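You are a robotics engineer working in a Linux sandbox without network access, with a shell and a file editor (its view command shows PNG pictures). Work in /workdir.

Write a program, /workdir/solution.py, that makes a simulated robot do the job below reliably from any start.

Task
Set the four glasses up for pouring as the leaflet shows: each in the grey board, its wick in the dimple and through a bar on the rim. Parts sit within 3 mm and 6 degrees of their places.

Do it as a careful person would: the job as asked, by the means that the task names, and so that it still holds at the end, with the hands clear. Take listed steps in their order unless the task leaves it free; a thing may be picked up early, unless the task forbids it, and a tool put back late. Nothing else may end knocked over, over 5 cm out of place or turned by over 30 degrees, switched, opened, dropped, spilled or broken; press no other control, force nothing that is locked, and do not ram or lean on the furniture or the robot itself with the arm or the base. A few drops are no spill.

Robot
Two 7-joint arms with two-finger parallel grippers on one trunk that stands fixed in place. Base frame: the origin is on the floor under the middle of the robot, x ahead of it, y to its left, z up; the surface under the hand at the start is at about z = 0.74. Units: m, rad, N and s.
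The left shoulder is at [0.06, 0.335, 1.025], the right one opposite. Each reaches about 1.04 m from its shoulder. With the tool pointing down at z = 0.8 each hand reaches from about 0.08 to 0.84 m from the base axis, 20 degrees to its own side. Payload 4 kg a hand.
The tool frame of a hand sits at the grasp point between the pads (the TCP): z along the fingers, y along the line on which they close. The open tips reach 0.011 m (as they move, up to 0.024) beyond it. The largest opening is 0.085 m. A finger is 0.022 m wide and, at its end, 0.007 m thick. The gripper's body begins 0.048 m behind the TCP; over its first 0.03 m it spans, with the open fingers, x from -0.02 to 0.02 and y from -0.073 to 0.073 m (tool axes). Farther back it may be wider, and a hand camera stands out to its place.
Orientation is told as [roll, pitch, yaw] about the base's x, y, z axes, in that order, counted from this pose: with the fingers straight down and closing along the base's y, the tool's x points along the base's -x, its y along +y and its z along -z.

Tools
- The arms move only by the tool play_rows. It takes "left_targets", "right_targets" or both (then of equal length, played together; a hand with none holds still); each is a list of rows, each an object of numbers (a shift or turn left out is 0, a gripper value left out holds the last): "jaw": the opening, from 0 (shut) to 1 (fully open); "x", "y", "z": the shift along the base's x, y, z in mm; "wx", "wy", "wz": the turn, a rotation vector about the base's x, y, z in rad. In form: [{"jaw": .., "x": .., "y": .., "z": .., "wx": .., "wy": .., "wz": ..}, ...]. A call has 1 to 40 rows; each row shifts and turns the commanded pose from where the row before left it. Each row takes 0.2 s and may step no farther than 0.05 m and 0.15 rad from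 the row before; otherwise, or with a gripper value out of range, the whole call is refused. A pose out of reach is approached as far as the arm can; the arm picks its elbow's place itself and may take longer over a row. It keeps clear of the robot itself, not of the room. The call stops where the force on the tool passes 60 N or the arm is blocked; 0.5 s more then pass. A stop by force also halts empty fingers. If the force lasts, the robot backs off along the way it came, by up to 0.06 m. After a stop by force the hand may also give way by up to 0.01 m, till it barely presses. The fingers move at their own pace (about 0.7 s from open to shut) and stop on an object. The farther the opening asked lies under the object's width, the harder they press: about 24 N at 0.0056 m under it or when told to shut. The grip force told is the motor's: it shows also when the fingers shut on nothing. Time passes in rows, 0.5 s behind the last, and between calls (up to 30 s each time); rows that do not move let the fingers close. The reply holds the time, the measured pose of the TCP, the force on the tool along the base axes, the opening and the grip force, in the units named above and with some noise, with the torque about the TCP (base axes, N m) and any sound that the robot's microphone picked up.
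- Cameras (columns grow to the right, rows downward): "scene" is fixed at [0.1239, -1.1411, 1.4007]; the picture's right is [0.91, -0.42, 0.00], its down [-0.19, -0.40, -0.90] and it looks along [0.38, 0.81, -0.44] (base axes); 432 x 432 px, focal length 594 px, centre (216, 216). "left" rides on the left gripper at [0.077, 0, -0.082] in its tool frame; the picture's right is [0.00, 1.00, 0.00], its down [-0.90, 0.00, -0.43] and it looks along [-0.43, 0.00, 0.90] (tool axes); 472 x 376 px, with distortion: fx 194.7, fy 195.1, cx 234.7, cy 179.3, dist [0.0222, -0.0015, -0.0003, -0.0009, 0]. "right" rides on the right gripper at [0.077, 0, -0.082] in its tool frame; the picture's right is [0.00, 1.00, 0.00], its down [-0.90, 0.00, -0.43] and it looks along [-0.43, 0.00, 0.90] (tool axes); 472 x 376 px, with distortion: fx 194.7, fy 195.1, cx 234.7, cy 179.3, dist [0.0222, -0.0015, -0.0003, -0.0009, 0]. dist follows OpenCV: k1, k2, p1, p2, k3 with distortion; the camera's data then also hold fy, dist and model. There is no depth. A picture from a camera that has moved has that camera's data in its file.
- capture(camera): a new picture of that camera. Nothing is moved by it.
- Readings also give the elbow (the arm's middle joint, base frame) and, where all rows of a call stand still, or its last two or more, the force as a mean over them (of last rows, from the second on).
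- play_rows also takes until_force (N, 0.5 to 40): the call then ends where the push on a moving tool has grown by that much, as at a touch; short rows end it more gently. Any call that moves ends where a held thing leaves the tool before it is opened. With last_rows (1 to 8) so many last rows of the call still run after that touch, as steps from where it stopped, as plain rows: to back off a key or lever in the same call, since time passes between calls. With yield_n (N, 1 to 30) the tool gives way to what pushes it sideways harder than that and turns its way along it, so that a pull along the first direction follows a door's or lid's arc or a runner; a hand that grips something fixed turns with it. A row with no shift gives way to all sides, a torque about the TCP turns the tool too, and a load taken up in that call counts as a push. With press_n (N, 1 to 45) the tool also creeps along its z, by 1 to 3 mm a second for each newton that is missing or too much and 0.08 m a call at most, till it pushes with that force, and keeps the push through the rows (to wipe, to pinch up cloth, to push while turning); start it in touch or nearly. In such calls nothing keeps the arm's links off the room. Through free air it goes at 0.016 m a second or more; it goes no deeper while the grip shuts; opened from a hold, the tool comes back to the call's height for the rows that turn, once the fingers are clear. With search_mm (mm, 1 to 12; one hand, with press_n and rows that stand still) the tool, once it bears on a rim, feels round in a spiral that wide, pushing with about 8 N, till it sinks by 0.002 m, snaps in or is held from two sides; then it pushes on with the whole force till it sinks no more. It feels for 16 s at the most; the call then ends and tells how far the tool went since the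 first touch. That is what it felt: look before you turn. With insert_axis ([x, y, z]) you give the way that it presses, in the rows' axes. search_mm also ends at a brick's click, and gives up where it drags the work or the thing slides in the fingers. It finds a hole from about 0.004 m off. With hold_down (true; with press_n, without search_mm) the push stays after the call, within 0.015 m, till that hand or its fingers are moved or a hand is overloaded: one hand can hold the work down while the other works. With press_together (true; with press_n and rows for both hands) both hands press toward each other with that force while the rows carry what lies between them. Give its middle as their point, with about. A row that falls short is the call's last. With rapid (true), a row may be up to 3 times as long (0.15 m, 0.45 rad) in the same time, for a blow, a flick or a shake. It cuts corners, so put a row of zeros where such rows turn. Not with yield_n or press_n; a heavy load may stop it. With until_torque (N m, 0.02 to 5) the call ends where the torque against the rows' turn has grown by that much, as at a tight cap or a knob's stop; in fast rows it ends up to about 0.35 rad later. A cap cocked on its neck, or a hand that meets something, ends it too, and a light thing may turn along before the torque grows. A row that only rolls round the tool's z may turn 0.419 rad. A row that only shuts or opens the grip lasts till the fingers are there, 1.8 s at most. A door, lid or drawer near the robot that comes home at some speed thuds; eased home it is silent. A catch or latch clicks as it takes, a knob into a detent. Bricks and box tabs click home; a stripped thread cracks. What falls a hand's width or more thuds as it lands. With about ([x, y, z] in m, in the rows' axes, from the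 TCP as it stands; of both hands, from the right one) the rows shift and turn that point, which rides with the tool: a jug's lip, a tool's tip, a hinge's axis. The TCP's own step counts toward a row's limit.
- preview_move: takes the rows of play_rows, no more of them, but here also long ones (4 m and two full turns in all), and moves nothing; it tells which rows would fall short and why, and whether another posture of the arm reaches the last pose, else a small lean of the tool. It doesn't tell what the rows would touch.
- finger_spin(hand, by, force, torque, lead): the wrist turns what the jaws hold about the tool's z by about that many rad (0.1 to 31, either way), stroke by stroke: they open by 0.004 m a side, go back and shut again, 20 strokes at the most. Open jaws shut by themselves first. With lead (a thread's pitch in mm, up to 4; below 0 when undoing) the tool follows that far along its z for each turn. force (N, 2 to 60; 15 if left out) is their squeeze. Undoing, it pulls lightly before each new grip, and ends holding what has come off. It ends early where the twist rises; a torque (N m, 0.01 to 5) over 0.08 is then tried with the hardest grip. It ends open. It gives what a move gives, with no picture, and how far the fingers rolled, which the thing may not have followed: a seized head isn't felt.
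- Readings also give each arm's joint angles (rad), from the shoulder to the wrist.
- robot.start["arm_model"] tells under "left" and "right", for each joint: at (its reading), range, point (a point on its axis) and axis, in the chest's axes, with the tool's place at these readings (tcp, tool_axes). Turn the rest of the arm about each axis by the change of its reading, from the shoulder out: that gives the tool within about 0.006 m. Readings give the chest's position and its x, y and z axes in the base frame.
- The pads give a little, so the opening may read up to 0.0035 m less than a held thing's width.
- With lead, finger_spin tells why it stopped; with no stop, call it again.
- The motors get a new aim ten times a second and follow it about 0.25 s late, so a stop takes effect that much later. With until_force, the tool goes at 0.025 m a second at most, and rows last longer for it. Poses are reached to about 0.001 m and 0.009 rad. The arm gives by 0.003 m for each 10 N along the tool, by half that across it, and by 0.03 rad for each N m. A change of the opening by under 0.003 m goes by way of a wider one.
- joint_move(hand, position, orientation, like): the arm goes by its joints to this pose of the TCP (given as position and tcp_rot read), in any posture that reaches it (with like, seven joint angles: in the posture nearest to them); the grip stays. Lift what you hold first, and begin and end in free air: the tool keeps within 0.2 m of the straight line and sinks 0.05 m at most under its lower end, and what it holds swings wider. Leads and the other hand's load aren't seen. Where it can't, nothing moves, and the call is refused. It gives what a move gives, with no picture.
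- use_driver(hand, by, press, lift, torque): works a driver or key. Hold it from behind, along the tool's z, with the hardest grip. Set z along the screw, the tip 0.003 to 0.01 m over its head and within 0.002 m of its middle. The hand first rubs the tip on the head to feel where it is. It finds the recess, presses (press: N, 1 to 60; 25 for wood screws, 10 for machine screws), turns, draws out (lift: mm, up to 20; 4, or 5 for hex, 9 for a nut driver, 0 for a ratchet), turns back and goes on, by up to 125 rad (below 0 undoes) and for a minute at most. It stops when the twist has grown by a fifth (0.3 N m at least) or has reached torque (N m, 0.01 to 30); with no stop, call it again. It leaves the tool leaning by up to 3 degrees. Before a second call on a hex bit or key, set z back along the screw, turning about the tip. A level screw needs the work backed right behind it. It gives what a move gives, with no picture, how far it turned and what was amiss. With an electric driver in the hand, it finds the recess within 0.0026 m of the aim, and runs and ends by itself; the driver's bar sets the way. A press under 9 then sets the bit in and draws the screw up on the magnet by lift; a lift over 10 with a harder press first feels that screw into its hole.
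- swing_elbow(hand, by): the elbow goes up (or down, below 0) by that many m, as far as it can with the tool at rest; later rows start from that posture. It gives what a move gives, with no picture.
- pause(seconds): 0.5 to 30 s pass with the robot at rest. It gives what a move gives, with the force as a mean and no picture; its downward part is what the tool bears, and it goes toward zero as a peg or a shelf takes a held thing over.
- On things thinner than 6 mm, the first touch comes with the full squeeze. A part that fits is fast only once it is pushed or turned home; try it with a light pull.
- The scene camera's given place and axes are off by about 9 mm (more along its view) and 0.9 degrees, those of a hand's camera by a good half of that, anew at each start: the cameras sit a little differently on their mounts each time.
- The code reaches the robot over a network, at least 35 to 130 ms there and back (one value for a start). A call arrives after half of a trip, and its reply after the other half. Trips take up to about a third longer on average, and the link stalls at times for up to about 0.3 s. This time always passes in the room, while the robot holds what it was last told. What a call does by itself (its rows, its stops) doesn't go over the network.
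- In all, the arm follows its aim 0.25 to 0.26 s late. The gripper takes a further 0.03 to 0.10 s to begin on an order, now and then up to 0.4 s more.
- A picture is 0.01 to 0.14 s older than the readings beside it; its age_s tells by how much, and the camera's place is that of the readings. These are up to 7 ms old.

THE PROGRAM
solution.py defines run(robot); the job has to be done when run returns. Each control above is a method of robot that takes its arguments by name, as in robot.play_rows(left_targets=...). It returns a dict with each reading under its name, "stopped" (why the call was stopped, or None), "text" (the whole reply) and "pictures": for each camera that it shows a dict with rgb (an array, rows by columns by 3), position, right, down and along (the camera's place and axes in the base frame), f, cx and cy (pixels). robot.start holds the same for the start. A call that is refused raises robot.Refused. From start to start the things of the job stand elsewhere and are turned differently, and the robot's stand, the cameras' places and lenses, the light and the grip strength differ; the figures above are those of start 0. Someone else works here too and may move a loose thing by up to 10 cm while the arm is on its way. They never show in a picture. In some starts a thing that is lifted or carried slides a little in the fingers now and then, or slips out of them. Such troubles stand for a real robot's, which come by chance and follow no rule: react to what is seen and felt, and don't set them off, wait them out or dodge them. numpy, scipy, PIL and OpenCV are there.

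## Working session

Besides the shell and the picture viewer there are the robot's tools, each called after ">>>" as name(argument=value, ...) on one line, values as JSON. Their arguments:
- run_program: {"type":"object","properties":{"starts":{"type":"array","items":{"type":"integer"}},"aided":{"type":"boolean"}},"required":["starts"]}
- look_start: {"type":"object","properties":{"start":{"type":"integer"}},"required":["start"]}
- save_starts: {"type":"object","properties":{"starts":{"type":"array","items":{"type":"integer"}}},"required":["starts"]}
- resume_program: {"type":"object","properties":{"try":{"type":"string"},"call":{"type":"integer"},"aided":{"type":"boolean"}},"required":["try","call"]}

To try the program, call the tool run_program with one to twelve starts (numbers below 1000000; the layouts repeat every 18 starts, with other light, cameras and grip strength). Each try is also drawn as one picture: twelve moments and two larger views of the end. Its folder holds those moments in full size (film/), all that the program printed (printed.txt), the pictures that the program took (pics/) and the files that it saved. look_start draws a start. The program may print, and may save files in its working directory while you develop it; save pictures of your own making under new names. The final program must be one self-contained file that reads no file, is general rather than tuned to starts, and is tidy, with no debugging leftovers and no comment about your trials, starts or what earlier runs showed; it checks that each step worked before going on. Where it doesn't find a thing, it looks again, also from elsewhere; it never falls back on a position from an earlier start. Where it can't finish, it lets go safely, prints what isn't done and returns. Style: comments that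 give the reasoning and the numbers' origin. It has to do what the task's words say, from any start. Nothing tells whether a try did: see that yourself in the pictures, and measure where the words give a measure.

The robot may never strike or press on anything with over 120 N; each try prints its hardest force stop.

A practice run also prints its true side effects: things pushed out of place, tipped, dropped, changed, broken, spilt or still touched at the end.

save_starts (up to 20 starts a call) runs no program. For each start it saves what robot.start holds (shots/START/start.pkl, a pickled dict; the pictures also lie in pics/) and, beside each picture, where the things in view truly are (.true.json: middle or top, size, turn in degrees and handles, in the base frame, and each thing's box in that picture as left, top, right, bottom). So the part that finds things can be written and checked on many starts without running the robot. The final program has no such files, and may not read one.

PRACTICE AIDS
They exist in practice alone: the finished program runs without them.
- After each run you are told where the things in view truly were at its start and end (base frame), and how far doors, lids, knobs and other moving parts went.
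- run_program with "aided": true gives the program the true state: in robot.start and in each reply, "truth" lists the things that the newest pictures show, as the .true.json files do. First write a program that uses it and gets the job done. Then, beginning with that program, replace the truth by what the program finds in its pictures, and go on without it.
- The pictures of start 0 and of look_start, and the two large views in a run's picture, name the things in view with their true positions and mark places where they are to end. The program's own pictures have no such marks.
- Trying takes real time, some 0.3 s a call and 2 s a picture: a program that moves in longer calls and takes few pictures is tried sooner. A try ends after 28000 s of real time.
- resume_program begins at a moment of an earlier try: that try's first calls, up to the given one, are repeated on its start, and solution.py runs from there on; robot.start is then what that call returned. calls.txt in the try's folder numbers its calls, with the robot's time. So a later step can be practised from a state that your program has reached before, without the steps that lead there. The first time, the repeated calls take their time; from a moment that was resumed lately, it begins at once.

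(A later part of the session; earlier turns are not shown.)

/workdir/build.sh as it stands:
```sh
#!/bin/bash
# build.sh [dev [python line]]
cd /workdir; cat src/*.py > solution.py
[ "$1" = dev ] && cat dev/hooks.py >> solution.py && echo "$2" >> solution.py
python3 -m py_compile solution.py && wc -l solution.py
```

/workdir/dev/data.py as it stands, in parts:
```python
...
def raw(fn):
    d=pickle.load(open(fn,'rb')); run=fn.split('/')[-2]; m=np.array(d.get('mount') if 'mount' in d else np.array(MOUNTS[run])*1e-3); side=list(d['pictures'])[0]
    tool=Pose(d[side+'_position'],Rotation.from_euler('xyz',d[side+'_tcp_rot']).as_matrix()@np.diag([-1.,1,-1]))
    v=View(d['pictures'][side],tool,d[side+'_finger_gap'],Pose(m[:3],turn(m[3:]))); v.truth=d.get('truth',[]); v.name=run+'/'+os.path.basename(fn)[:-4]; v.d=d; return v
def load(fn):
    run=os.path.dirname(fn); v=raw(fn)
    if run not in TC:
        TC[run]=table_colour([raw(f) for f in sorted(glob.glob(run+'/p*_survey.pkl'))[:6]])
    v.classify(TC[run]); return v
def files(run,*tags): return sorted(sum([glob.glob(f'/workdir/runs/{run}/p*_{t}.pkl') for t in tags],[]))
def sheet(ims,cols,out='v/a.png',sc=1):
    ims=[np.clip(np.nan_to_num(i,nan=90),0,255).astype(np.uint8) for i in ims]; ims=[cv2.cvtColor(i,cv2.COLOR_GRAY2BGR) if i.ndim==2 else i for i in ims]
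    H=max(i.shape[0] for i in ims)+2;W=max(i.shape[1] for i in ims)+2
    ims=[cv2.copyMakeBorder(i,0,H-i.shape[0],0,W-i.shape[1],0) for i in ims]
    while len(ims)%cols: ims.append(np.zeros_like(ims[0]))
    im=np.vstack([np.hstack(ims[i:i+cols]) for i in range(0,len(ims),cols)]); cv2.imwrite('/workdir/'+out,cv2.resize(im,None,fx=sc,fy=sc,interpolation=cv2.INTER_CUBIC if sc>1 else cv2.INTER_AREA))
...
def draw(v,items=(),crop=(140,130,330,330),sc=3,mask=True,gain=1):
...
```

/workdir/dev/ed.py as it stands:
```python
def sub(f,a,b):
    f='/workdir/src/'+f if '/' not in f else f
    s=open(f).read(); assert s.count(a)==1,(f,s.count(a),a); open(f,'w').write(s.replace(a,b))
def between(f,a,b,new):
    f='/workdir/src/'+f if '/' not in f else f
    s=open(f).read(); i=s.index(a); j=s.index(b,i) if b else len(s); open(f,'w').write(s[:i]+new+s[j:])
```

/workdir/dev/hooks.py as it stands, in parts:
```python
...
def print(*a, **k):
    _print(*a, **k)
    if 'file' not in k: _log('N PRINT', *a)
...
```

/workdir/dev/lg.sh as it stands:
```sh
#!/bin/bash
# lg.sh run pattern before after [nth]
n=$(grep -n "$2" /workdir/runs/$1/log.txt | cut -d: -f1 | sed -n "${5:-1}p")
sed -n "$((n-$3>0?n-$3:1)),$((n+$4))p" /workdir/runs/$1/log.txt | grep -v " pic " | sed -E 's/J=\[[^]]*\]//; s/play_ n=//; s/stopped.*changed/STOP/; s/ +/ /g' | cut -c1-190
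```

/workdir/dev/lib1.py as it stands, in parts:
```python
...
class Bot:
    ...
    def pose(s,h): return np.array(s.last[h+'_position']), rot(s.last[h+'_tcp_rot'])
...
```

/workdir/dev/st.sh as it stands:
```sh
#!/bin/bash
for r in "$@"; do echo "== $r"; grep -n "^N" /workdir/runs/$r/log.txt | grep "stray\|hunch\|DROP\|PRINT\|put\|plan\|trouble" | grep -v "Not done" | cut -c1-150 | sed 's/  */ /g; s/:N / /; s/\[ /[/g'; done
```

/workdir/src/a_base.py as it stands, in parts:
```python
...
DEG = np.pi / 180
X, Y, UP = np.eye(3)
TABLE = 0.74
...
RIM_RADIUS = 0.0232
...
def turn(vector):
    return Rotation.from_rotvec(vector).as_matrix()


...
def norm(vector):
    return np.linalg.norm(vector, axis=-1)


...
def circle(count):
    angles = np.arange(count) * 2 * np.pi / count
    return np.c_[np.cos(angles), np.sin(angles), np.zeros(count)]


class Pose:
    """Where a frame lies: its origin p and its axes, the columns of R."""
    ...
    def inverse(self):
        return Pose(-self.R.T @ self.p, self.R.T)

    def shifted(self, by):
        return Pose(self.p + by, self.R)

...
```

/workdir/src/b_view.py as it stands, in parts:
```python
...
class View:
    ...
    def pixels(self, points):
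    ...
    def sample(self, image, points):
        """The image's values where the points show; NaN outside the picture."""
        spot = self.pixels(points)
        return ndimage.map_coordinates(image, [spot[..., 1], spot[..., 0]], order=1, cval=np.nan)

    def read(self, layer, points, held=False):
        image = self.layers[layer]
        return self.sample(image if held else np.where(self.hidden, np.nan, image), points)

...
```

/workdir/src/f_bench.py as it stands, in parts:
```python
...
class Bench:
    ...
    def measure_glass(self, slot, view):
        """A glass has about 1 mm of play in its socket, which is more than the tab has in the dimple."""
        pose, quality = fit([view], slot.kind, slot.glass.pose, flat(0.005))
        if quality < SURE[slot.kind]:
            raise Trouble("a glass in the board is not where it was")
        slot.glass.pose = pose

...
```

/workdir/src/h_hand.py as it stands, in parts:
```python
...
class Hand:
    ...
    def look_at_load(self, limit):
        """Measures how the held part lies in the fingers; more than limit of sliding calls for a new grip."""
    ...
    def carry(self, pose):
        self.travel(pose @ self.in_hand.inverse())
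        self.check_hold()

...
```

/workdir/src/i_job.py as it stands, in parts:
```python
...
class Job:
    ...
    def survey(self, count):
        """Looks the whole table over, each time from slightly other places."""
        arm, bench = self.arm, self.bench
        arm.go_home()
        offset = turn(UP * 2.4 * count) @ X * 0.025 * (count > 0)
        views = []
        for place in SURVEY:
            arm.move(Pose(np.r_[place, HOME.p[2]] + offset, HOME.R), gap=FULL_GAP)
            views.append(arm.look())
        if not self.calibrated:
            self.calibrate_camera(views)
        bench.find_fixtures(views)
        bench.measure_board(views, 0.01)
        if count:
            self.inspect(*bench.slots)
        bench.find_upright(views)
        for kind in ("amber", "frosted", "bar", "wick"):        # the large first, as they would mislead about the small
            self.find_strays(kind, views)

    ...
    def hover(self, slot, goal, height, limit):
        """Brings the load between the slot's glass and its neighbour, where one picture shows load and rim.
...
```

```bash
cd /workdir; dev/lg.sh 023_start101 "PRINT Setback" 14 2; echo; dev/lg.sh 023_start104 "PRINT Setback" 10 8; grep -h "N touch_down" runs/023_*/log.txt | awk '{print $3,$4}' | tr '\n' ';'
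```

```text
 #433 1 t=684.2 [ 812.6 -287. 822.4] [-11.5 14.7 -0.2] gap=84.3 F=[0.7, -0.6, 0.9] cmd [-0.1 -1.1 0. ] 
 #434 2 t=687.2 [ 815.5 -285.7 765.5] [-11.5 14.9 0.3] gap=84.3 F=[1.2, 0.0, -0.8] cmd [ -0.1 0.4 -57.8] 
N refind bar [ 812. -286.4 740. ] tilt 0 d=0.2 q=0.50 err [ 1. -0.4 0.5] ttilt 0 dyaw 0.6
 #437 3 t=690.5 [ 811.1 -287.6 760.7] [-11.5 14.9 0.3] gap=84.3 F=[-0.5, 0.5, 0.6] cmd [-2.8 -0.9 -2.6] 
 #438 3 t=692.4 [ 811.5 -286.2 763.9] [-11.5 14.9 0.3] gap=84.3 F=[0.1, 0.3, 0.4] cmd [1.3 1.1 1.9] 
 #439 3 t=693.6 [ 811.8 -285.7 762.7] [-11.5 14.9 0.3] gap=84.3 F=[0.4, 0.5, -0.2] cmd [ 0.5 -0.1 -0.7] 
 #440 3 t=694.8 [ 812.6 -286.5 762.5] [-11.5 14.9 0.3] gap=84.3 F=[0.7, -0.5, -0.7] cmd [ 0.3 -0.4 -0.1] 
 #441 1 t=696.5 [ 812.6 -286.5 762.6] [-11.5 14.9 0.3] gap=68.0 F=[0.0, 0.2, 0.4] cmd [0 0 0] 
 #442 4 t=697.9 [ 811.7 -285.2 788.5] [-11.5 14.9 0.3] gap=68.0 F=[-0.2, 0.0, -0.8] cmd [ 0. 0. 25.] HELD bar [-1.2 0. -0.4] tilt 0
 #443 18 t=702.2 [ 716.7 -300.3 886.7] [89.9 15.3 -0.3] gap=68.0 F=[0.7, 0.6, -0.4] cmd [-95.2 -13.6 99.1] HELD bar [ 0.2 -0.2 -0.6] tilt 1
N look_at_load bar [ 716.8 -301.4 862.8] tilt 0 d=0.9 q=0.50 err [-0.2 -0.4 0.3] ttilt 1 dyaw -0.2
N measure_glass amber [ 728.7 -337.3 752. ] tilt 0 d=2.6 q=0.31 err [-2.3 1.7 0. ] ttilt 0
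N PRINT Setback: a glass in the board is not where it was
N put bar [ 636. -432. 740.2] tilt 0 [-0.2 15.3 -0.3]
 #448 17 t=709.9 [ 637.1 -431.4 793.7] [ 0. 15.2 -0.2] gap=68.0 F=[0.8, 0.4, 0.2] cmd [ -80.3 -131.8 -92.8] HELD bar [-0.6 -0.6 -0.6] tilt 1

 #221 1 t=370.1 [ 510.7 -220.6 899.7] [-45.3 15.1 -0.2] gap=30.1 F=[-0.1, 0.5, -1.0] cmd [-0.9 0.2 0. ] 
 #222 2 t=373.0 [ 510.9 -219.1 841.3] [-44.9 14.8 -0.1] gap=30.1 F=[-0.3, 0.3, 0.0] cmd [ 0.3 0.8 -58.1] 
N refind wick [ 516.1 -224.4 748. ] tilt 0 d=0.4 q=0.68 err [-0.9 0.6 0.5] ttilt 0
 #225 3 t=375.6 [ 511.5 -220. 839.2] [-44.9 14.8 -0.1] gap=30.1 F=[0.3, 0.2, 1.1] cmd [ 0.1 -0.5 -2. ] 
 #226 3 t=376.8 [ 512.4 -219.6 839. ] [-44.9 14.8 -0.1] gap=30.1 F=[0.1, -0.6, -0.2] cmd [-0.1 0.3 0.2] 
 #227 3 t=378.0 [ 511.2 -219.1 840.5] [-44.9 14.8 -0. ] gap=30.1 F=[0.3, -0.2, 0.5] cmd [-0.6 0.1 0.3] 
 #228 1 t=379.4 [ 511.2 -219.1 840.4] [-44.9 14.8 -0.1] gap=3.0 F=[-0.8, 0.2, 0.0] cmd [0 0 0] 
 #229 4 t=380.9 [ 510.6 -219.7 864.9] [-44.9 14.8 -0. ] gap=3.9 F=[-0.3, -0.2, -0.2] cmd [ 0. 0. 25.] HELD wick [ 1.2 0.9 -24. ] tilt 1
 #230 11 t=382.0 [ 516.7 -216.5 878.4] [-42.6 15. 0.3] gap=0.1 F=[-1.5, 0.0, 0.1] stopped in row 3 (right hand): the held thing left the tool; cmd [96.7 48.7 73.2] HELD wick [ -5.4 -3.5 -38.
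N PRINT Setback: stopped in row 3 (right hand): the held thing left the tool; the commanded pose is now the measured one
 #232 13 t=386.3 [ 460.7 -249.6 1029.7] [ 0.4 25.1 0.1] gap=0.1 F=[0.0, -0.4, 0.1] cmd [-56. -33.4 151.5] 
 #233 6 t=388.1 [ 440.9 -433.1 1030.4] [-0.1 25.1 -0. ] gap=85.4 F=[-0.2, 1.1, -0.3] cmd [ -19.1 -183.5 0.3] 
 #236 8 t=391.8 [ 442.2 -173.8 1028.8] [ 0.3 24.8 0.1] gap=85.4 F=[-0.4, 0.0, -0.1] cmd [ 0.7 259.3 -0.3] 
 #239 8 t=395.3 [ 441.3 87.1 1030.1] [ 0. 24.8 -0.4] gap=85.4 F=[0.5, -0.3, -0.1] cmd [ -0.6 261.1 0.8] 
 #242 7 t=398.5 [ 661.1 76.1 1029.9] [-0.5 24.8 -0.1] gap=85.4 F=[-0.3, 0.0, -0.3] cmd [220.4 -9.7 -0.5] 
amber -1.4;frosted -1.0;frosted -1.0;amber -0.2;wick 1.5;wick 1.2;wick 0.0;wick 1.6;bar 0.3;bar 0.0;bar -0.0;bar 0.1;amber -1.4;frosted -1.1;frosted -0.8;amber -2.4;wick -0.1;wick 0.2;wick -0.0;wick -0.2;bar 0.2;bar -0.2;bar 0.3;bar 0.1;amber -1.6;frosted -0.9;frosted -0.4;amber -0.8;wick 1.2;wick -0.4;wick 1.4;wick -0.1;bar 0.0;bar 1.9;bar 0.1;bar -0.1;
```

```bash
cd /workdir && cat dev/data.py dev/vw.py; sed -n '1,400p' runs/022_start102/calls.txt | awk '{print $4}' | uniq -c | wc -l
```

```text
import sys,glob,pickle,os
import numpy as np
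G=globals()
for f in sorted(glob.glob('/workdir/src/[a-d]_*.py')): exec(compile(open(f).read(),f,'exec'),G)
np.set_printoptions(precision=2,suppress=True,linewidth=220)
MOUNTS={'007_start0':[5.19,-5.2,-2.95,15.26,3.21,5.43],'007_start11':[0.13,2.2,-5.4,-4.56,-7.45,0.1],'007_start13':[-0.7,2.41,-0.68,-3.85,10.99,4.59],'007_start15':[1.28,2.53,2.21,7.56,9.05,3.42],'007_start16':[2.74,-1.83,8.89,-6.95,4.68,-8.94],'007_start6':[4.27,4.,10.95,7.35,4.35,4.12],'006_start1':[-1.07,-4.57,-6.13,-7.19,-4.68,3.84]}
TC={}
def raw(fn):
    d=pickle.load(open(fn,'rb')); run=fn.split('/')[-2]; m=np.array(d.get('mount') if 'mount' in d else np.array(MOUNTS[run])*1e-3); side=list(d['pictures'])[0]
    tool=Pose(d[side+'_position'],Rotation.from_euler('xyz',d[side+'_tcp_rot']).as_matrix()@np.diag([-1.,1,-1]))
    v=View(d['pictures'][side],tool,d[side+'_finger_gap'],Pose(m[:3],turn(m[3:]))); v.truth=d.get('truth',[]); v.name=run+'/'+os.path.basename(fn)[:-4]; v.d=d; return v
def load(fn):
    run=os.path.dirname(fn); v=raw(fn)
    if run not in TC:
        TC[run]=table_colour([raw(f) for f in sorted(glob.glob(run+'/p*_survey.pkl'))[:6]])
    v.classify(TC[run]); return v
def files(run,*tags): return sorted(sum([glob.glob(f'/workdir/runs/{run}/p*_{t}.pkl') for t in tags],[]))
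def sheet(ims,cols,out='v/a.png',sc=1):
    ims=[np.clip(np.nan_to_num(i,nan=90),0,255).astype(np.uint8) for i in ims]; ims=[cv2.cvtColor(i,cv2.COLOR_GRAY2BGR) if i.ndim==2 else i for i in ims]
    H=max(i.shape[0] for i in ims)+2;W=max(i.shape[1] for i in ims)+2
    ims=[cv2.copyMakeBorder(i,0,H-i.shape[0],0,W-i.shape[1],0) for i in ims]
    while len(ims)%cols: ims.append(np.zeros_like(ims[0]))
    im=np.vstack([np.hstack(ims[i:i+cols]) for i in range(0,len(ims),cols)]); cv2.imwrite('/workdir/'+out,cv2.resize(im,None,fx=sc,fy=sc,interpolation=cv2.INTER_CUBIC if sc>1 else cv2.INTER_AREA))
def paint(v):
    l=v.layers; return sum(l[k][...,None]*np.array(c) for k,c in dict(table=(40,70,40),board=(255,60,0),wood=(0,230,230),amber=(0,0,255),frosted=(255,200,255)).items())

KIND={'amber glass':'amber','frosted glass':'frosted','tabbed wick':'wick','wick bar':'bar','pouring board':'board','wick rest':'rest','leaflet':'leaflet'}
def tpose(t): return Pose([*t['centre'][:2],t['foot_top_z'][0]],turn(UP*t['yaw']*DEG))
def closest(v,kinds,to=None):
    to=v.tool([0,0,.03]) if to is None else to
    c=[t for t in v.truth if KIND.get(t['name']) in kinds]
    return min(c,key=lambda t:norm((t['centre']-to)*[1,1,.3])) if c else None
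def draw(v,items=(),crop=(140,130,330,330),sc=3,mask=True,gain=1):
    x0,y0,x1,y1=crop; im=cv2.resize(np.clip(v.rgb[y0:y1,x0:x1,::-1]*gain,0,255),None,fx=sc,fy=sc,interpolation=cv2.INTER_CUBIC).clip(0,255).astype(np.uint8).copy()
    if mask:
        m=cv2.resize(v.hidden[y0:y1,x0:x1].astype(np.uint8),None,fx=sc,fy=sc,interpolation=cv2.INTER_NEAREST)
        cv2.drawContours(im,cv2.findContours(m,cv2.RETR_LIST,cv2.CHAIN_APPROX_NONE)[0],-1,(255,128,0),1)
    for P,col in items:
        for u in (v.pixels(np.asarray(P)).reshape(-1,2)-[x0,y0]+.5)*sc-.5: cv2.circle(im,tuple(int(round(a)) for a in u),1,col,-1)
    cv2.putText(im,v.name[4:],(3,12),0,.45,(0,255,0),1); return im
exec(open('dev/data.py').read())
import re
def cases(runs):
    out=[]
    for run in runs:
        pics=[]; first=None
        for l in open(f'runs/{run}/log.txt'):
            m=re.match(r' pic (\d+) find_strays',l)
            if m: pics.append(int(m[1]))
            m=re.match(r'N hunches (\w+) \d+ \[(.*)\]',l)
            if m and not len(pics): first=np.array(m[2].split(),float)/1e3
            m=re.match(r'N stray (\w+) ',l)
            if m and len(pics)>=4:
                out.append((run,m[1],[f'runs/{run}/p{n:03d}_find_strays.pkl' for n in pics[-4:]],first,l.strip())); pics=[]
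            if 'PRINT' in l: pics=[]
    return out
if __name__=='__main__':
    C=[c for c in cases(['016_start12','017_start0','017_start1','017_start2','017_start3']) if c[1]=='wick']
    for i,c in enumerate(C): print(i,c[0],c[2][0][-21:-17],c[4][8:110])
    ims=[]
    for i in map(int,sys.argv[1:]):
        for f in C[i][2]:
            v=load(f); t=closest(v,('wick',),C[i][3]); p=t['centre'] if norm(t['centre']-C[i][3])<.06 else C[i][3]; u=v.pixels(np.array(p)).astype(int); u=np.clip(u,55,[415,320])
            ims.append(draw(v,crop=(u[0]-55,u[1]-55,u[0]+55,u[1]+55),sc=2,mask=False))
    if ims: sheet(ims,8)
216
```

```bash
cd /workdir && export OMP_NUM_THREADS=1 && grep -h "N measure_glass" runs/023_*/log.txt runs/015_*/log.txt runs/016*/log.txt | awk '{print}' | sed -E 's/N measure_glass //; s/tilt 0 //; s/ttilt 0//; s/ +/ /g' | sort -t= -k3 | head -14; grep -n -B4 "q=0.31" runs/023_start101/log.txt | grep pic
cat > /tmp/t.py <<'E'
exec(open('dev/data.py').read())
import re
ims=[]
for run in ['023_start101']:
    n=None
    for l in open(f'runs/{run}/log.txt'):
        m=re.match(r' pic (\d+) (\w+)',l)
        if m: n=(int(m[1]),m[2])
        if l.startswith('N measure_glass'):
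            v=load(f'runs/{run}/p{n[0]:03d}_{n[1]}.pkl'); p=np.array(re.search(r'\[(.*?)\]',l)[1].split(),float)/1e3
            if 'amber' in l:
                P=Pose(p); u=v.pixels(p+UP*.04).astype(int)
                ims.append(draw(v,[(P(circle(48)*RIM_RADIUS+UP*.058),(0,255,0))],crop=(u[0]-60,u[1]-60,u[0]+60,u[1]+60),sc=3,gain=1.5)); print(l.strip())
sheet(ims,3)
E
python3 /tmp/t.py
```

```text
amber [ 728.7 -337.3 752. ] d=2.6 q=0.31 err [-2.3 1.7 0. ] 
frosted [ 730.5 -211.4 752. ] d=0.9 q=0.54 err [ 0.5 -0.4 0. ] 
frosted [680.4 -80.2 752. ] d=0.8 q=0.62 err [0.4 0.8 0. ] 
frosted [ 730.4 -179.9 752. ] d=0.8 q=0.63 err [-0.6 0.1 0. ] 
frosted [ 680. -161.3 752. ] d=0.2 q=0.64 err [ 0. -0.3 0. ] 
frosted [ 730.2 -261.5 752. ] d=0.1 q=0.64 err [-0.8 -0.5 0. ] 
frosted [630.5 -80.4 752. ] d=0.3 q=0.64 err [0.5 0.6 0. ] 
frosted [ 730.5 -209.1 752. ] d=1.4 q=0.67 err [ 0.5 0.9 -0. ] 
frosted [ 629.1 -130.4 752. ] d=0.4 q=0.67 err [-0.9 0.6 0. ] 
amber [730.8 -50.5 752. ] d=0.5 q=0.68 err [-0.2 -0.5 0. ] 
amber [ 630.4 -289.5 752. ] d=0.7 q=0.69 err [ 0.4 -0.5 0. ] 
frosted [680.4 -80.5 752. ] d=0.4 q=0.69 err [ 0.4 0.5 -0. ] 
amber [ 629.7 -289.5 752. ] d=1.0 q=0.69 err [-0.3 -0.5 0. ] 
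amber [ 731. -291.4 752. ] d=0.5 q=0.70 err [ 0. -0.4 0. ] 
491- pic 74 look_at_load call 446
582- pic 92 inspect call 527
584- pic 93 inspect call 530
589- pic 94 inspect call 533
591- pic 95 inspect call 536
596- pic 96 inspect call 539
598- pic 97 inspect call 542
603- pic 98 inspect call 545
605- pic 99 inspect call 548
N measure_glass amber [ 731.5 -100.4  752. ] tilt 0 d=1.4 q=0.75 err [ 1.5 -0.4  0. ] ttilt 0
N measure_glass amber [ 730.5 -339.3  752. ] tilt 0 d=0.6 q=0.75 err [ 0.5 -0.3  0. ] ttilt 0
N measure_glass amber [ 731.5 -100.5  752. ] tilt 0 d=0.1 q=0.76 err [ 0.5 -0.5  0. ] ttilt 0
N measure_glass amber [ 728.7 -337.3  752. ] tilt 0 d=2.6 q=0.31 err [-2.3  1.7  0. ] ttilt 0
N measure_glass amber [ 730.4 -340.   752. ] tilt 0 d=0.8 q=0.76 err [-0.6 -1.   0. ] ttilt 0
```

View /workdir/v/a.png

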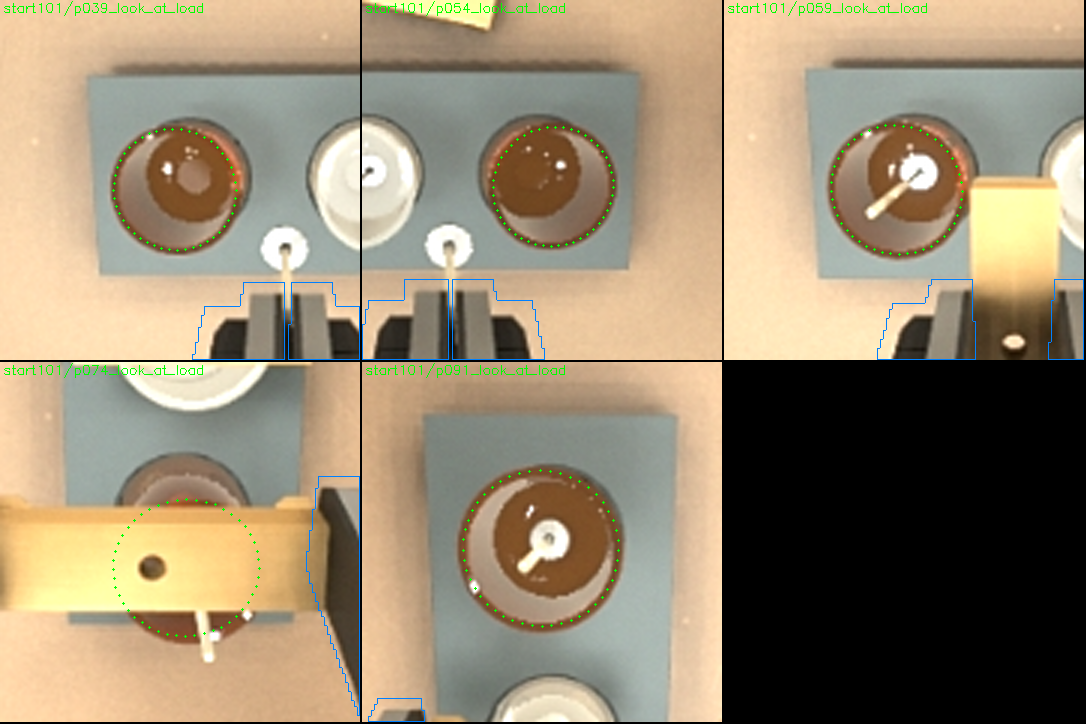

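```bash
cd /workdir && dev/lg.sh 023_start104 "touch_down bar 1.9" 16 12; python3 - <<'E'
import json,glob
for run in ['022_start102','022_start104']:
    L=[l.split() for l in open(f'/workdir/runs/{run}/calls.txt')]
    print(run, len(L))
    P=[]
    for f in sorted(glob.glob(f'/workdir/runs/{run}/pics/*_right.json')):
        d=json.load(open(f)); P.append((f[-14:-11],[round(x*1000) for x in d['position']]))
    # surveys begin where the camera is highest
    print([p[0] for p in P if p[1][2]>1095])
E
```

```text
N refind bar [ 646.3 -391.1 740. ] tilt 0 d=0.1 q=0.63 err [-0.7 0.9 0.5] ttilt 0 dyaw -0.3
 #376 3 t=617.9 [ 649.2 -395.1 773.7] [126.6 14.8 -0.2] gap=34.6 F=[-0.1, -0.6, 0.6] cmd [-0.1 0.2 -0.9] 
 #377 1 t=619.1 [ 649.4 -395.2 773.9] [126.6 15.2 -0.3] gap=17.9 F=[0.3, -0.9, 0.1] cmd [0 0 0] 
 #378 4 t=620.5 [ 649. -394.8 799.4] [126.6 15.3 -0.3] gap=17.9 F=[-0.6, -0.5, -0.1] cmd [ 0. 0. 25.] HELD bar [ 0. -0.5 -0. ] tilt 1
 #379 26 t=626.4 [ 610.2 -170.3 906.1] [-0.1 15. 0. ] gap=17.9 F=[0.6, 0.0, 0.0] cmd [-39. 223.9 107.7] HELD bar [-0.3 0.3 -1.7] tilt 1
N look_at_load bar [ 614.6 -170.4 871.9] tilt 0 d=0.4 q=0.53 err [-0.4 -0.5 1.4] ttilt 1 dyaw -0.2
N measure_glass frosted [ 629.1 -130.4 752. ] tilt 0 d=0.4 q=0.67 err [-0.9 0.6 0. ] ttilt 0
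 #382 3 t=629.0 [ 623.5 -130.5 905.8] [-0.2 14.8 0. ] gap=17.9 F=[-0.5, -0.7, -0.2] cmd [14.1 40. 0. ] HELD bar [-0.5 0.5 -1.4] tilt 1
 #383 3 t=630.2 [ 623.4 -130.5 906.4] [-0.2 14.9 0.1] gap=17.9 F=[1.2, 0.2, 0.5] cmd [0.3 0. 0.1] HELD bar [-0.4 -0.5 -2. ] tilt 1
 #384 3 t=631.4 [ 623.4 -130.5 906.3] [-0.2 14.9 0.1] gap=17.9 F=[0.2, 0.1, -0.5] cmd [ 0.3 0. -0.2] HELD bar [-0.4 -0.5 -1.9] tilt 1
 #385 3 t=632.7 [ 624.5 -130.5 905.6] [-0.2 14.9 0.1] gap=17.9 F=[-0.2, 0.5, -0.4] cmd [ 0.3 0. -0.2] HELD bar [-0.5 0.5 -1.2] tilt 1
 #386 5 t=634.3 [ 623.8 -130.9 888. ] [-0.2 14.9 0.1] gap=17.9 F=[-0.5, 0.3, -0.2] cmd [ -0.4 0. -17.7] HELD bar [-0.8 -0.1 -1.6] tilt 1
 #387 11 t=637.1 [ 623.7 -130.9 847.4] [-0.2 14.9 0.1] gap=17.9 F=[-0.5, 0.5, 0.2] cmd [ 0.3 0.4 -41.1] HELD bar [-0.7 -0.1 -2. ] tilt 1
 #388 3 t=638.3 [ 623.9 -130.8 846.8] [-0.2 14.9 0.1] gap=17.9 F=[0.4, -1.1, -0.6] cmd [ 0.2 0.2 -0.2] HELD bar [-0.9 -0.2 -1.4] tilt 1
 #389 6 t=640.1 [ 625.3 -130.3 839.8] [-0.2 14.9 0.1] gap=17.9 F=[-0.6, -0.2, 0.5] STOP cmd [ 0. 0. -11.9] HELD bar [-0.3 0.3 -1.4] tilt 1
N touch_down bar 1.9
 #390 3 t=641.3 [ 623.6 -131. 840.8] [-0.2 14.9 0.1] gap=17.9 F=[0.3, 1.4, 0.3] cmd [-1.2 -0.2 1.8] HELD bar [-0.6 -0. -1.4] tilt 0
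 #391 3 t=642.5 [ 624.1 -130.6 841.8] [-0.2 14.9 0.1] gap=17.9 F=[0.5, 0.0, 1.0] cmd [0.2 0.3 0.4] HELD bar [-1.1 -0.4 -1.4] tilt 0
 #392 1 t=643.5 [ 624.3 -130.1 840.9] [-0.2 14.9 0.1] gap=26.0 F=[0.2, 0.0, -0.4] cmd [0 0 0] HELD bar [-1.3 0.1 -3.5] tilt 0
 #393 2 t=644.5 [ 623.8 -131.3 896.1] [-0.2 14.9 0.1] gap=26.0 F=[0.4, -0.8, -1.2] cmd [ 0. 0. 55.] 
 #394 11 t=647.4 [ 544.5 -248.8 885.9] [-0.1 24.9 -0.2] gap=26.0 F=[-0.1, 0.0, 1.2] cmd [ -79. -118.7 -11. ] 
 #397 17 t=652.8 [544.9 -10.7 885.5] [-0. 25.1 0.1] gap=26.0 F=[-0.1, -0.2, -0.7] cmd [ 0.2 239. -0.6] 
N read_slot frosted [ 628. -130.8 752. ] tilt 0 d=2.1 q=0.29 err [-1. 0.2 0. ] ttilt 0
N read_slot wick [ 629.1 -130.4 756. ] tilt 1 d=0.0 q=0.66 err [-1.4 0.7 -0.5] ttilt 0
N read_slot bar [ 627.3 -130.4 804. ] tilt 0 d=1.8 q=0.65 err [-0.7 -0.4 0.5] ttilt 0 dyaw -0.4
N plan bar [ 515.6 -506.6 740. ] [35.1 15. -0. ] 0.018
022_start102 541
['000', '006', '010', '013', '017', '021', '024', '441', '444', '449', '452', '455', '458']
022_start104 525
['000', '006', '010', '014', '017', '021', '025', '209', '212', '215', '219', '222', '225']
```

```bash
cd /workdir && python3 - <<'E'
import sys; sys.path.insert(0,'dev')
from ed import *
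between('i_job.py','    def hover(','    def stand_wick','''    def hover(self, slot, goal, height, limit):
        """Brings the load between the slot's glass and its neighbour, where one picture shows load and rim.

        The bright tab also stands out there against the board.
        """
        hand, along = self.hand, self.bench.board.pose.R @ X
        toward_camera = (goal @ hand.in_hand.inverse()).R @ X @ along
        # A bar that is held by its ends would hide a glass that lies beyond it.
        side = -np.sign(toward_camera) if hand.held.kind == "bar" and abs(toward_camera) > 0.7 else np.sign(slot.along)
        hand.carry(goal.shifted(along * side * 0.04 - X * 0.014 + UP * height))
        self.bench.measure_glass(slot, hand.look_at_load(limit))

''')
E
./build.sh dev "SCATTER = [('bar','table',29)]; ROUNDS = 4"; tail -3 runs/018_start5/log.txt | cut -c1-200; sed -n 97,101p runs/018_start5/calls.txt
```

```text
1521 solution.py
   #145 play_ n=9 t=285.6 [ 459.  -250.5 1030.6] [-0.1 25.2  0. ] gap=85.2 F=[0.1, -0.4, 0.7] J=[-0.4  0.  -0.7  2.   0.2  0.7 -0.4]  cmd [-86.8 109.7 147.8] 
N PRINT Not done: socket 1 from the left lacks its glass, wick, bar; socket 2 from the left lacks its glass, wick, bar; socket 3 from the left lacks its glass, wick, bar; socket 4 from the left lacks 
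cpu 32.700357878000005
97 190.0 s play_rows
98 191.2 s pause
99 192.2 s play_rows
100 195.4 s play_rows
101 204.8 s joint_move
```

>>> resume_program(try="runs/018_start5", call=99, aided=true)

```text
start 5: the program ran to its end; ended at 431 s after 125 calls; force stops 0; side effects: none; picture: runs/024_start5/film.png
truly, at the start (base frame, m): amber glass middle [0.478, -0.006, 0.769], turned -94.0 degrees; tabbed wick middle [0.46, -0.115, 0.795], turned -74.0 degrees; wick bar middle [0.688, -0.406, 0.747], turned 11.0 degrees; frosted glass middle [0.482, 0.197, 0.769], turned 164.0 degrees; tabbed wick middle [0.471, -0.155, 0.795], turned -74.0 degrees; wick bar middle [0.541, -0.471, 0.747], turned -65.0 degrees; frosted glass middle [0.605, 0.12, 0.769], turned 35.0 degrees; tabbed wick middle [0.483, -0.195, 0.795], turned -74.0 degrees; wick bar middle [0.504, -0.335, 0.747], turned 138.0 degrees; amber glass middle [0.689, 0.146, 0.769], turned 12.0 degrees; tabbed wick middle [0.495, -0.236, 0.795], turned -74.0 degrees; wick bar middle [0.623, -0.349, 0.747], turned -96.0 degrees; wick rest middle [0.477, -0.175, 0.746], turned -74.0 degrees; pouring board middle [0.63, -0.12, 0.752], turned -90.0 degrees; gift tray middle [0.602, 0.425, 0.755], turned -90.0 degrees
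truly, at the end (base frame, m): amber glass middle [0.798, -0.352, 0.769], turned -112.0 degrees; tabbed wick middle [0.46, -0.115, 0.795], turned -74.0 degrees; wick bar middle [0.869, -0.318, 0.747], turned -89.0 degrees; frosted glass middle [0.504, 0.03, 0.769], turned 113.0 degrees; tabbed wick middle [0.471, -0.155, 0.795], turned -74.0 degrees; wick bar middle [0.541, -0.471, 0.747], turned -65.0 degrees; frosted glass middle [0.605, 0.12, 0.769], turned 35.0 degrees; tabbed wick middle [0.483, -0.195, 0.795], turned -74.0 degrees; wick bar middle [0.504, -0.335, 0.747], turned 138.0 degrees; amber glass middle [0.689, 0.146, 0.769], turned 12.0 degrees; tabbed wick middle [0.495, -0.236, 0.795], turned -74.0 degrees; wick bar middle [0.683, -0.359, 0.747], turned 180.0 degrees; wick rest middle [0.477, -0.175, 0.746], turned -74.0 degrees; pouring board middle [0.63, -0.12, 0.752], turned -90.0 degrees; gift tray middle [0.602, 0.425, 0.755], turned -90.0 degrees
Not done: socket 1 from the left lacks its glass, wick, bar; socket 2 from the left lacks its glass, wick, bar; socket 3 from the left lacks its glass, wick, bar; socket 4 from the left lacks its glass, wick, bar
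```

```bash
cd /workdir && dev/st.sh 024_start5; grep "HELD\|N refind" runs/024_start5/log.txt | sed -E 's/J=\[[^]]*\]//; s/play_ n=//; s/stopped.*changed/STOP/; s/ +/ /g' | cut -c1-170
```

```text
== 024_start5
63 hunches bar 16 [740.1 -477.1 749.1]
72 hunches bar 16 [740.7 -475.9 747.4]
73 stray bar [739.7 -478.2 747.5] tilt 179->180 z [-0. -0. -10.] q=0.56 err [0.7 0.8 0.5] ttilt 180
74 plan bar [739.7 -478.2 755. ] [-70.4 15. 0. ] 0.068
85 put bar [684. -384. 755.] tilt 180 [0. 15. 0.]
90 plan bar [684. -384. 755.] [0. 60. 0.] 0.068
107 put bar [619.5 -360. 749. ] tilt 90 [0. -30. 0.]
112 plan bar [619.5 -360. 749. ] [0. 45. 0.] 0.068
123 put bar [684. -360. 740.] tilt 0 [-90. -45. -0.]
N refind bar [ 739. -478.7 755. ] tilt 180 d=0.8 q=0.56 err [-0. 0.3 0.5] ttilt 180 dyaw -0.1
N refind bar [ 738.4 -478.4 755. ] tilt 180 d=0.7 q=0.59 err [-0.6 0.6 0.5] ttilt 180 dyaw -0.7
 #86 4 t=352.0 [ 737.5 -473.9 790.5] [-70.1 15.3 -0. ] gap=68.1 F=[-0.3, -0.5, 0.4] cmd [ 0. 0. 25.] HELD bar [ 0.7 -1.1 -0.4] tilt 180
 #87 13 t=355.4 [ 678.9 -383.4 795.1] [ 0. 14.9 0. ] gap=68.1 F=[0.0, -0.1, 0.1] cmd [-58.7 89.9 5.1] HELD bar [0.9 0.4 0. ] tilt 180
 #88 28 t=359.4 [ 677.9 -383.7 765.9] [-0. 14.9 -0.1] gap=68.1 F=[0.3, 0.4, 0.9] stopped in row 17 (right hand): the force on the tool change cmd [ 0. 0. -55.1] HELD bar 
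 #89 1 t=360.4 [ 678. -383.7 765.8] [-0. 14.9 -0.1] gap=76.0 F=[0.2, -0.5, 0.7] cmd [0 0 0] HELD bar [ 0.8 -0.3 -0.7] tilt 180
N refind bar [ 684.3 -383.3 755. ] tilt 180 d=0.8 q=0.57 err [0.3 0.7 0.5] ttilt 180 dyaw -0.1
N refind bar [ 684.4 -383.6 755. ] tilt 180 d=0.3 q=0.58 err [0.4 0.4 0.5] ttilt 180 dyaw -0.2
 #106 4 t=384.2 [ 667.6 -384.1 781. ] [ 0.1 59.8 -0. ] gap=68.0 F=[-0.2, 0.6, -0.7] cmd [ 0. 0. 25.] HELD bar [0.3 0.1 0.5] tilt 180
 #107 17 t=389.1 [ 623.4 -360. 797.4] [ 0. -29.9 -0. ] gap=68.0 F=[0.1, -0.1, 0.4] cmd [-45.1 24.1 14.7] HELD bar [ 0.1 0. -0.3] tilt 90
 #108 29 t=393.4 [ 624. -360.8 765.6] [ 0. -29.9 -0. ] gap=68.0 F=[0.3, 0.1, 0.3] stopped in row 18 (right hand): the force on the tool change cmd [ 0. 0. -57.4] HELD bar
 #109 1 t=394.5 [ 624. -360.8 765.5] [ 0. -29.9 -0. ] gap=76.0 F=[0.0, 0.1, 0.3] cmd [0 0 0] HELD bar [ 0.5 -0.2 -0.4] tilt 90
N refind bar [ 621.7 -360.8 749. ] tilt 90 d=2.3 q=0.58 err [0.2 0.2 0. ] ttilt 90 dyaw 0.0
N refind bar [ 621.8 -360.5 749. ] tilt 90 d=0.3 q=0.61 err [0.3 0.5 0. ] ttilt 90 dyaw -0.0
 #120 4 t=410.8 [ 601.7 -359.7 786.2] [ 0.1 45.3 -0.3] gap=67.8 F=[0.3, -0.7, -0.1] cmd [ 0. 0. 25.] HELD bar [-1. -0.3 0.2] tilt 90
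 #121 31 t=417.7 [ 682.3 -372. 790.6] [-89.9 -45.3 -0.2] gap=67.8 F=[0.8, 0.1, -0.5] cmd [ 82.3 -12.8 4.7] HELD bar [-0.2 0.5 0.5] tilt 1
 #122 26 t=422.0 [ 682.6 -371.8 760.4] [-90.3 -45.2 -0.1] gap=67.8 F=[0.1, 0.4, -0.4] stopped in row 18 (right hand): the force on the tool change cmd [ 0. 0. -50.6] HELD
 #123 1 t=423.0 [ 682.6 -371.8 760.3] [-90.3 -45.2 -0.1] gap=76.2 F=[-0.5, -0.4, 0.8] cmd [0 0 0] HELD bar [ 0.4 0.3 -0.2] tilt 0
```

View /workdir/runs/024_start5/film.png

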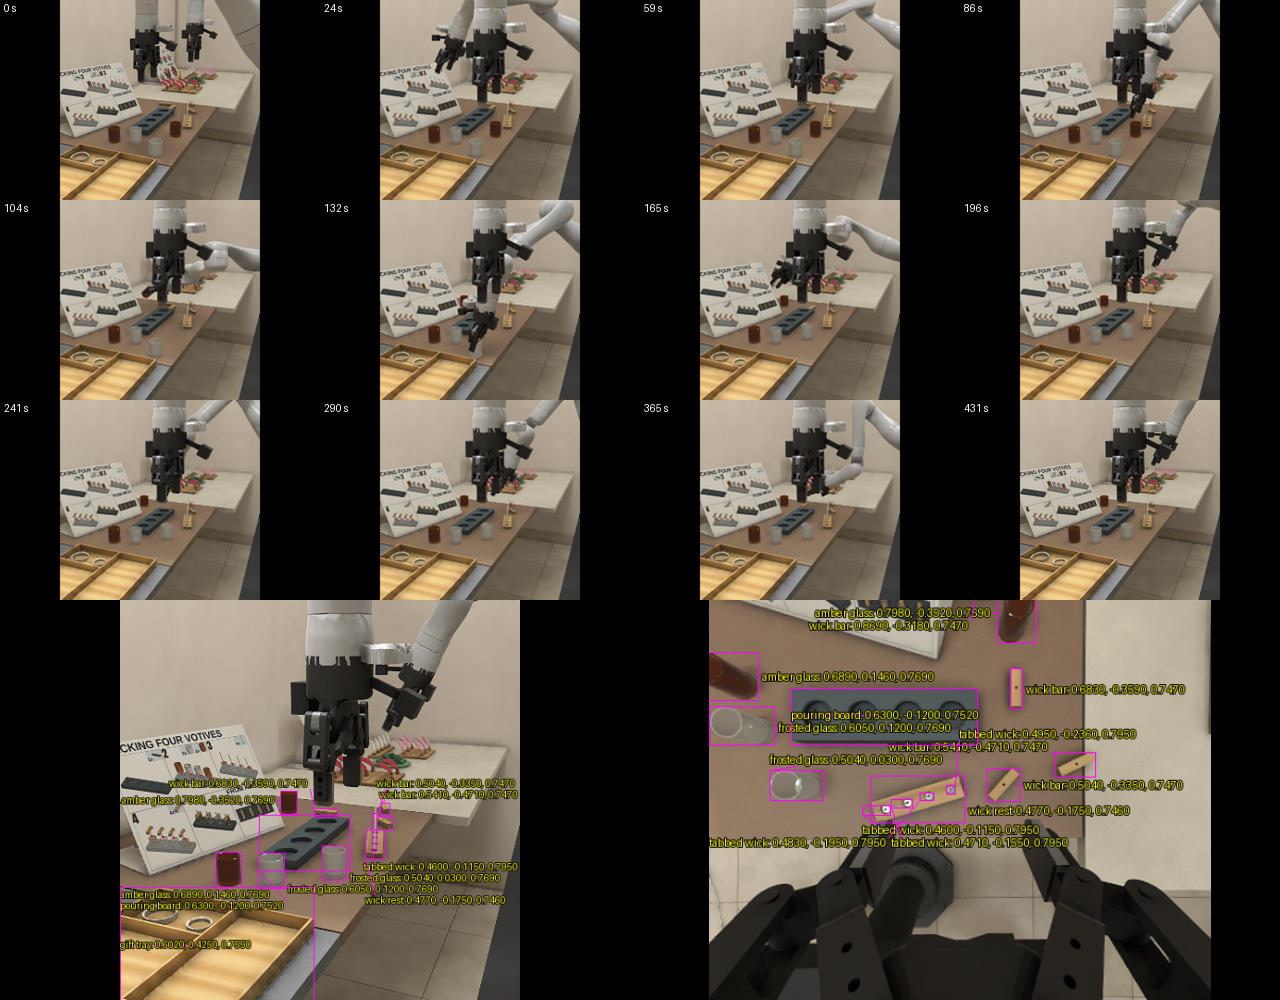

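```bash
cd /workdir && export OMP_NUM_THREADS=1 && cat > /tmp/t.py <<'E'
exec(open('dev/data.py').read())
ims=[]; seen=set()
for d in sorted(glob.glob('runs/0*_start*'),reverse=True):
    n=int(d.split('start')[1])%18
    if n in seen: continue
    best=None
    for f in files(os.path.basename(d),'survey','calibrate_camera')[:12]:
        try: v=raw(f)
        except Exception: continue
        for t in v.truth:
            if t['name']=='leaflet':
                L=Pose([*t['centre'][:2],TABLE],turn(UP*t['yaw']*DEG))
                z,x=np.meshgrid(np.linspace(.27,0,190),np.linspace(-.21,.21,300),indexing='ij')
                P=L(np.stack([x,(z-.01)*np.tan(25*DEG)-.1+.03,z],-1))
                im=np.stack([v.sample(v.rgb[...,i],P) for i in (2,1,0)],-1)
                s=np.isfinite(im).mean()-.3*norm(v.camera.p-t['centre'])
                if best is None or s>best[0]: best=(s,im)
    if best: seen.add(n); im=np.nan_to_num(best[1]).astype(np.uint8).copy(); cv2.putText(im,str(n),(3,14),0,.5,(0,0,255),1); ims.append(im)
print(sorted(seen)); sheet(ims,4)
E
python3 /tmp/t.py
```

```text
[0, 1, 2, 3, 4, 5, 6, 7, 8, 9, 10, 11, 12, 13, 14, 15, 16, 17]
```

View /workdir/v/a.png

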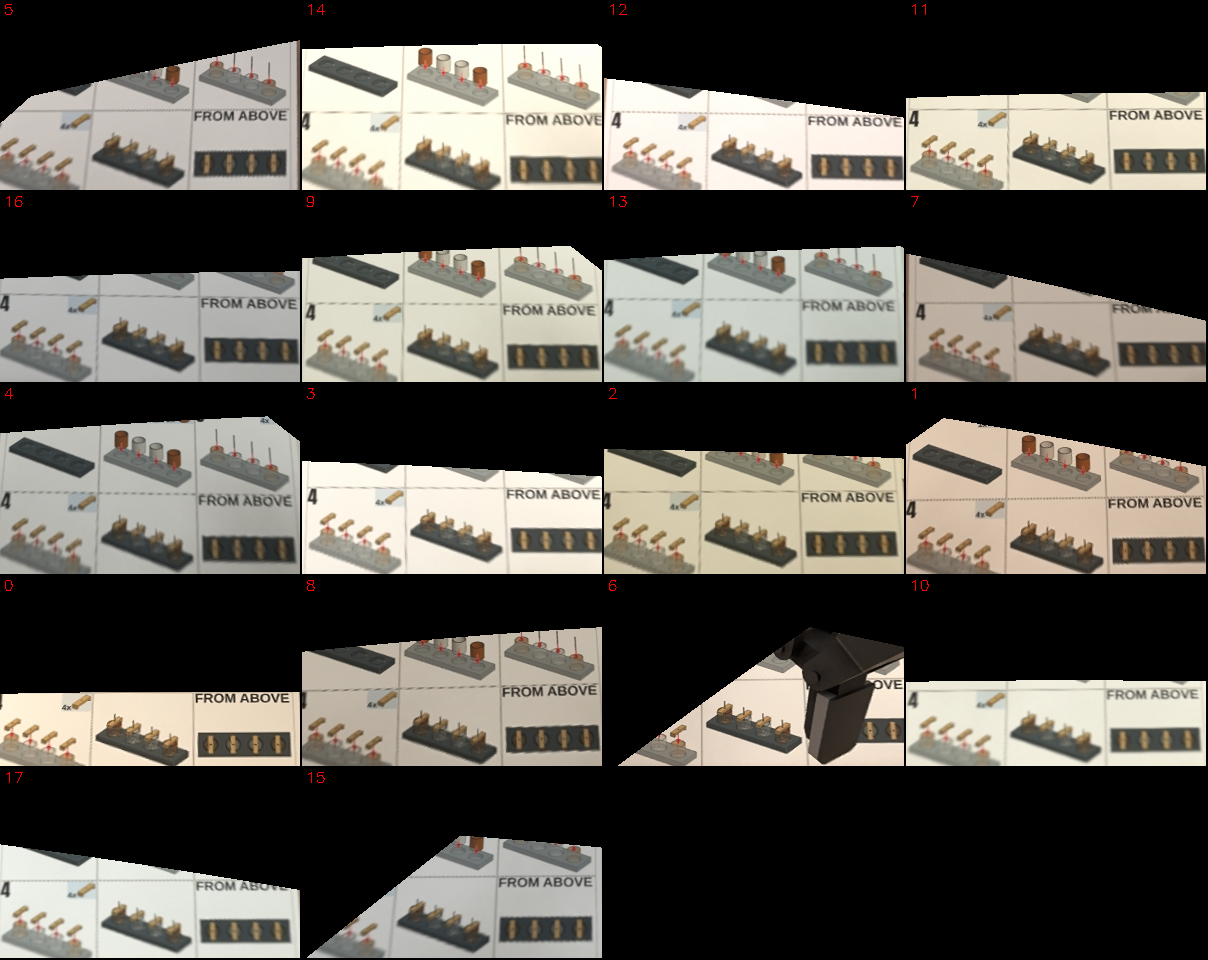

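```bash
cd /workdir && ./build.sh dev "DROPS = dict(wick=(1,3), bar=(1,3)); ROUNDS = 12"
```

```text
1521 solution.py
```

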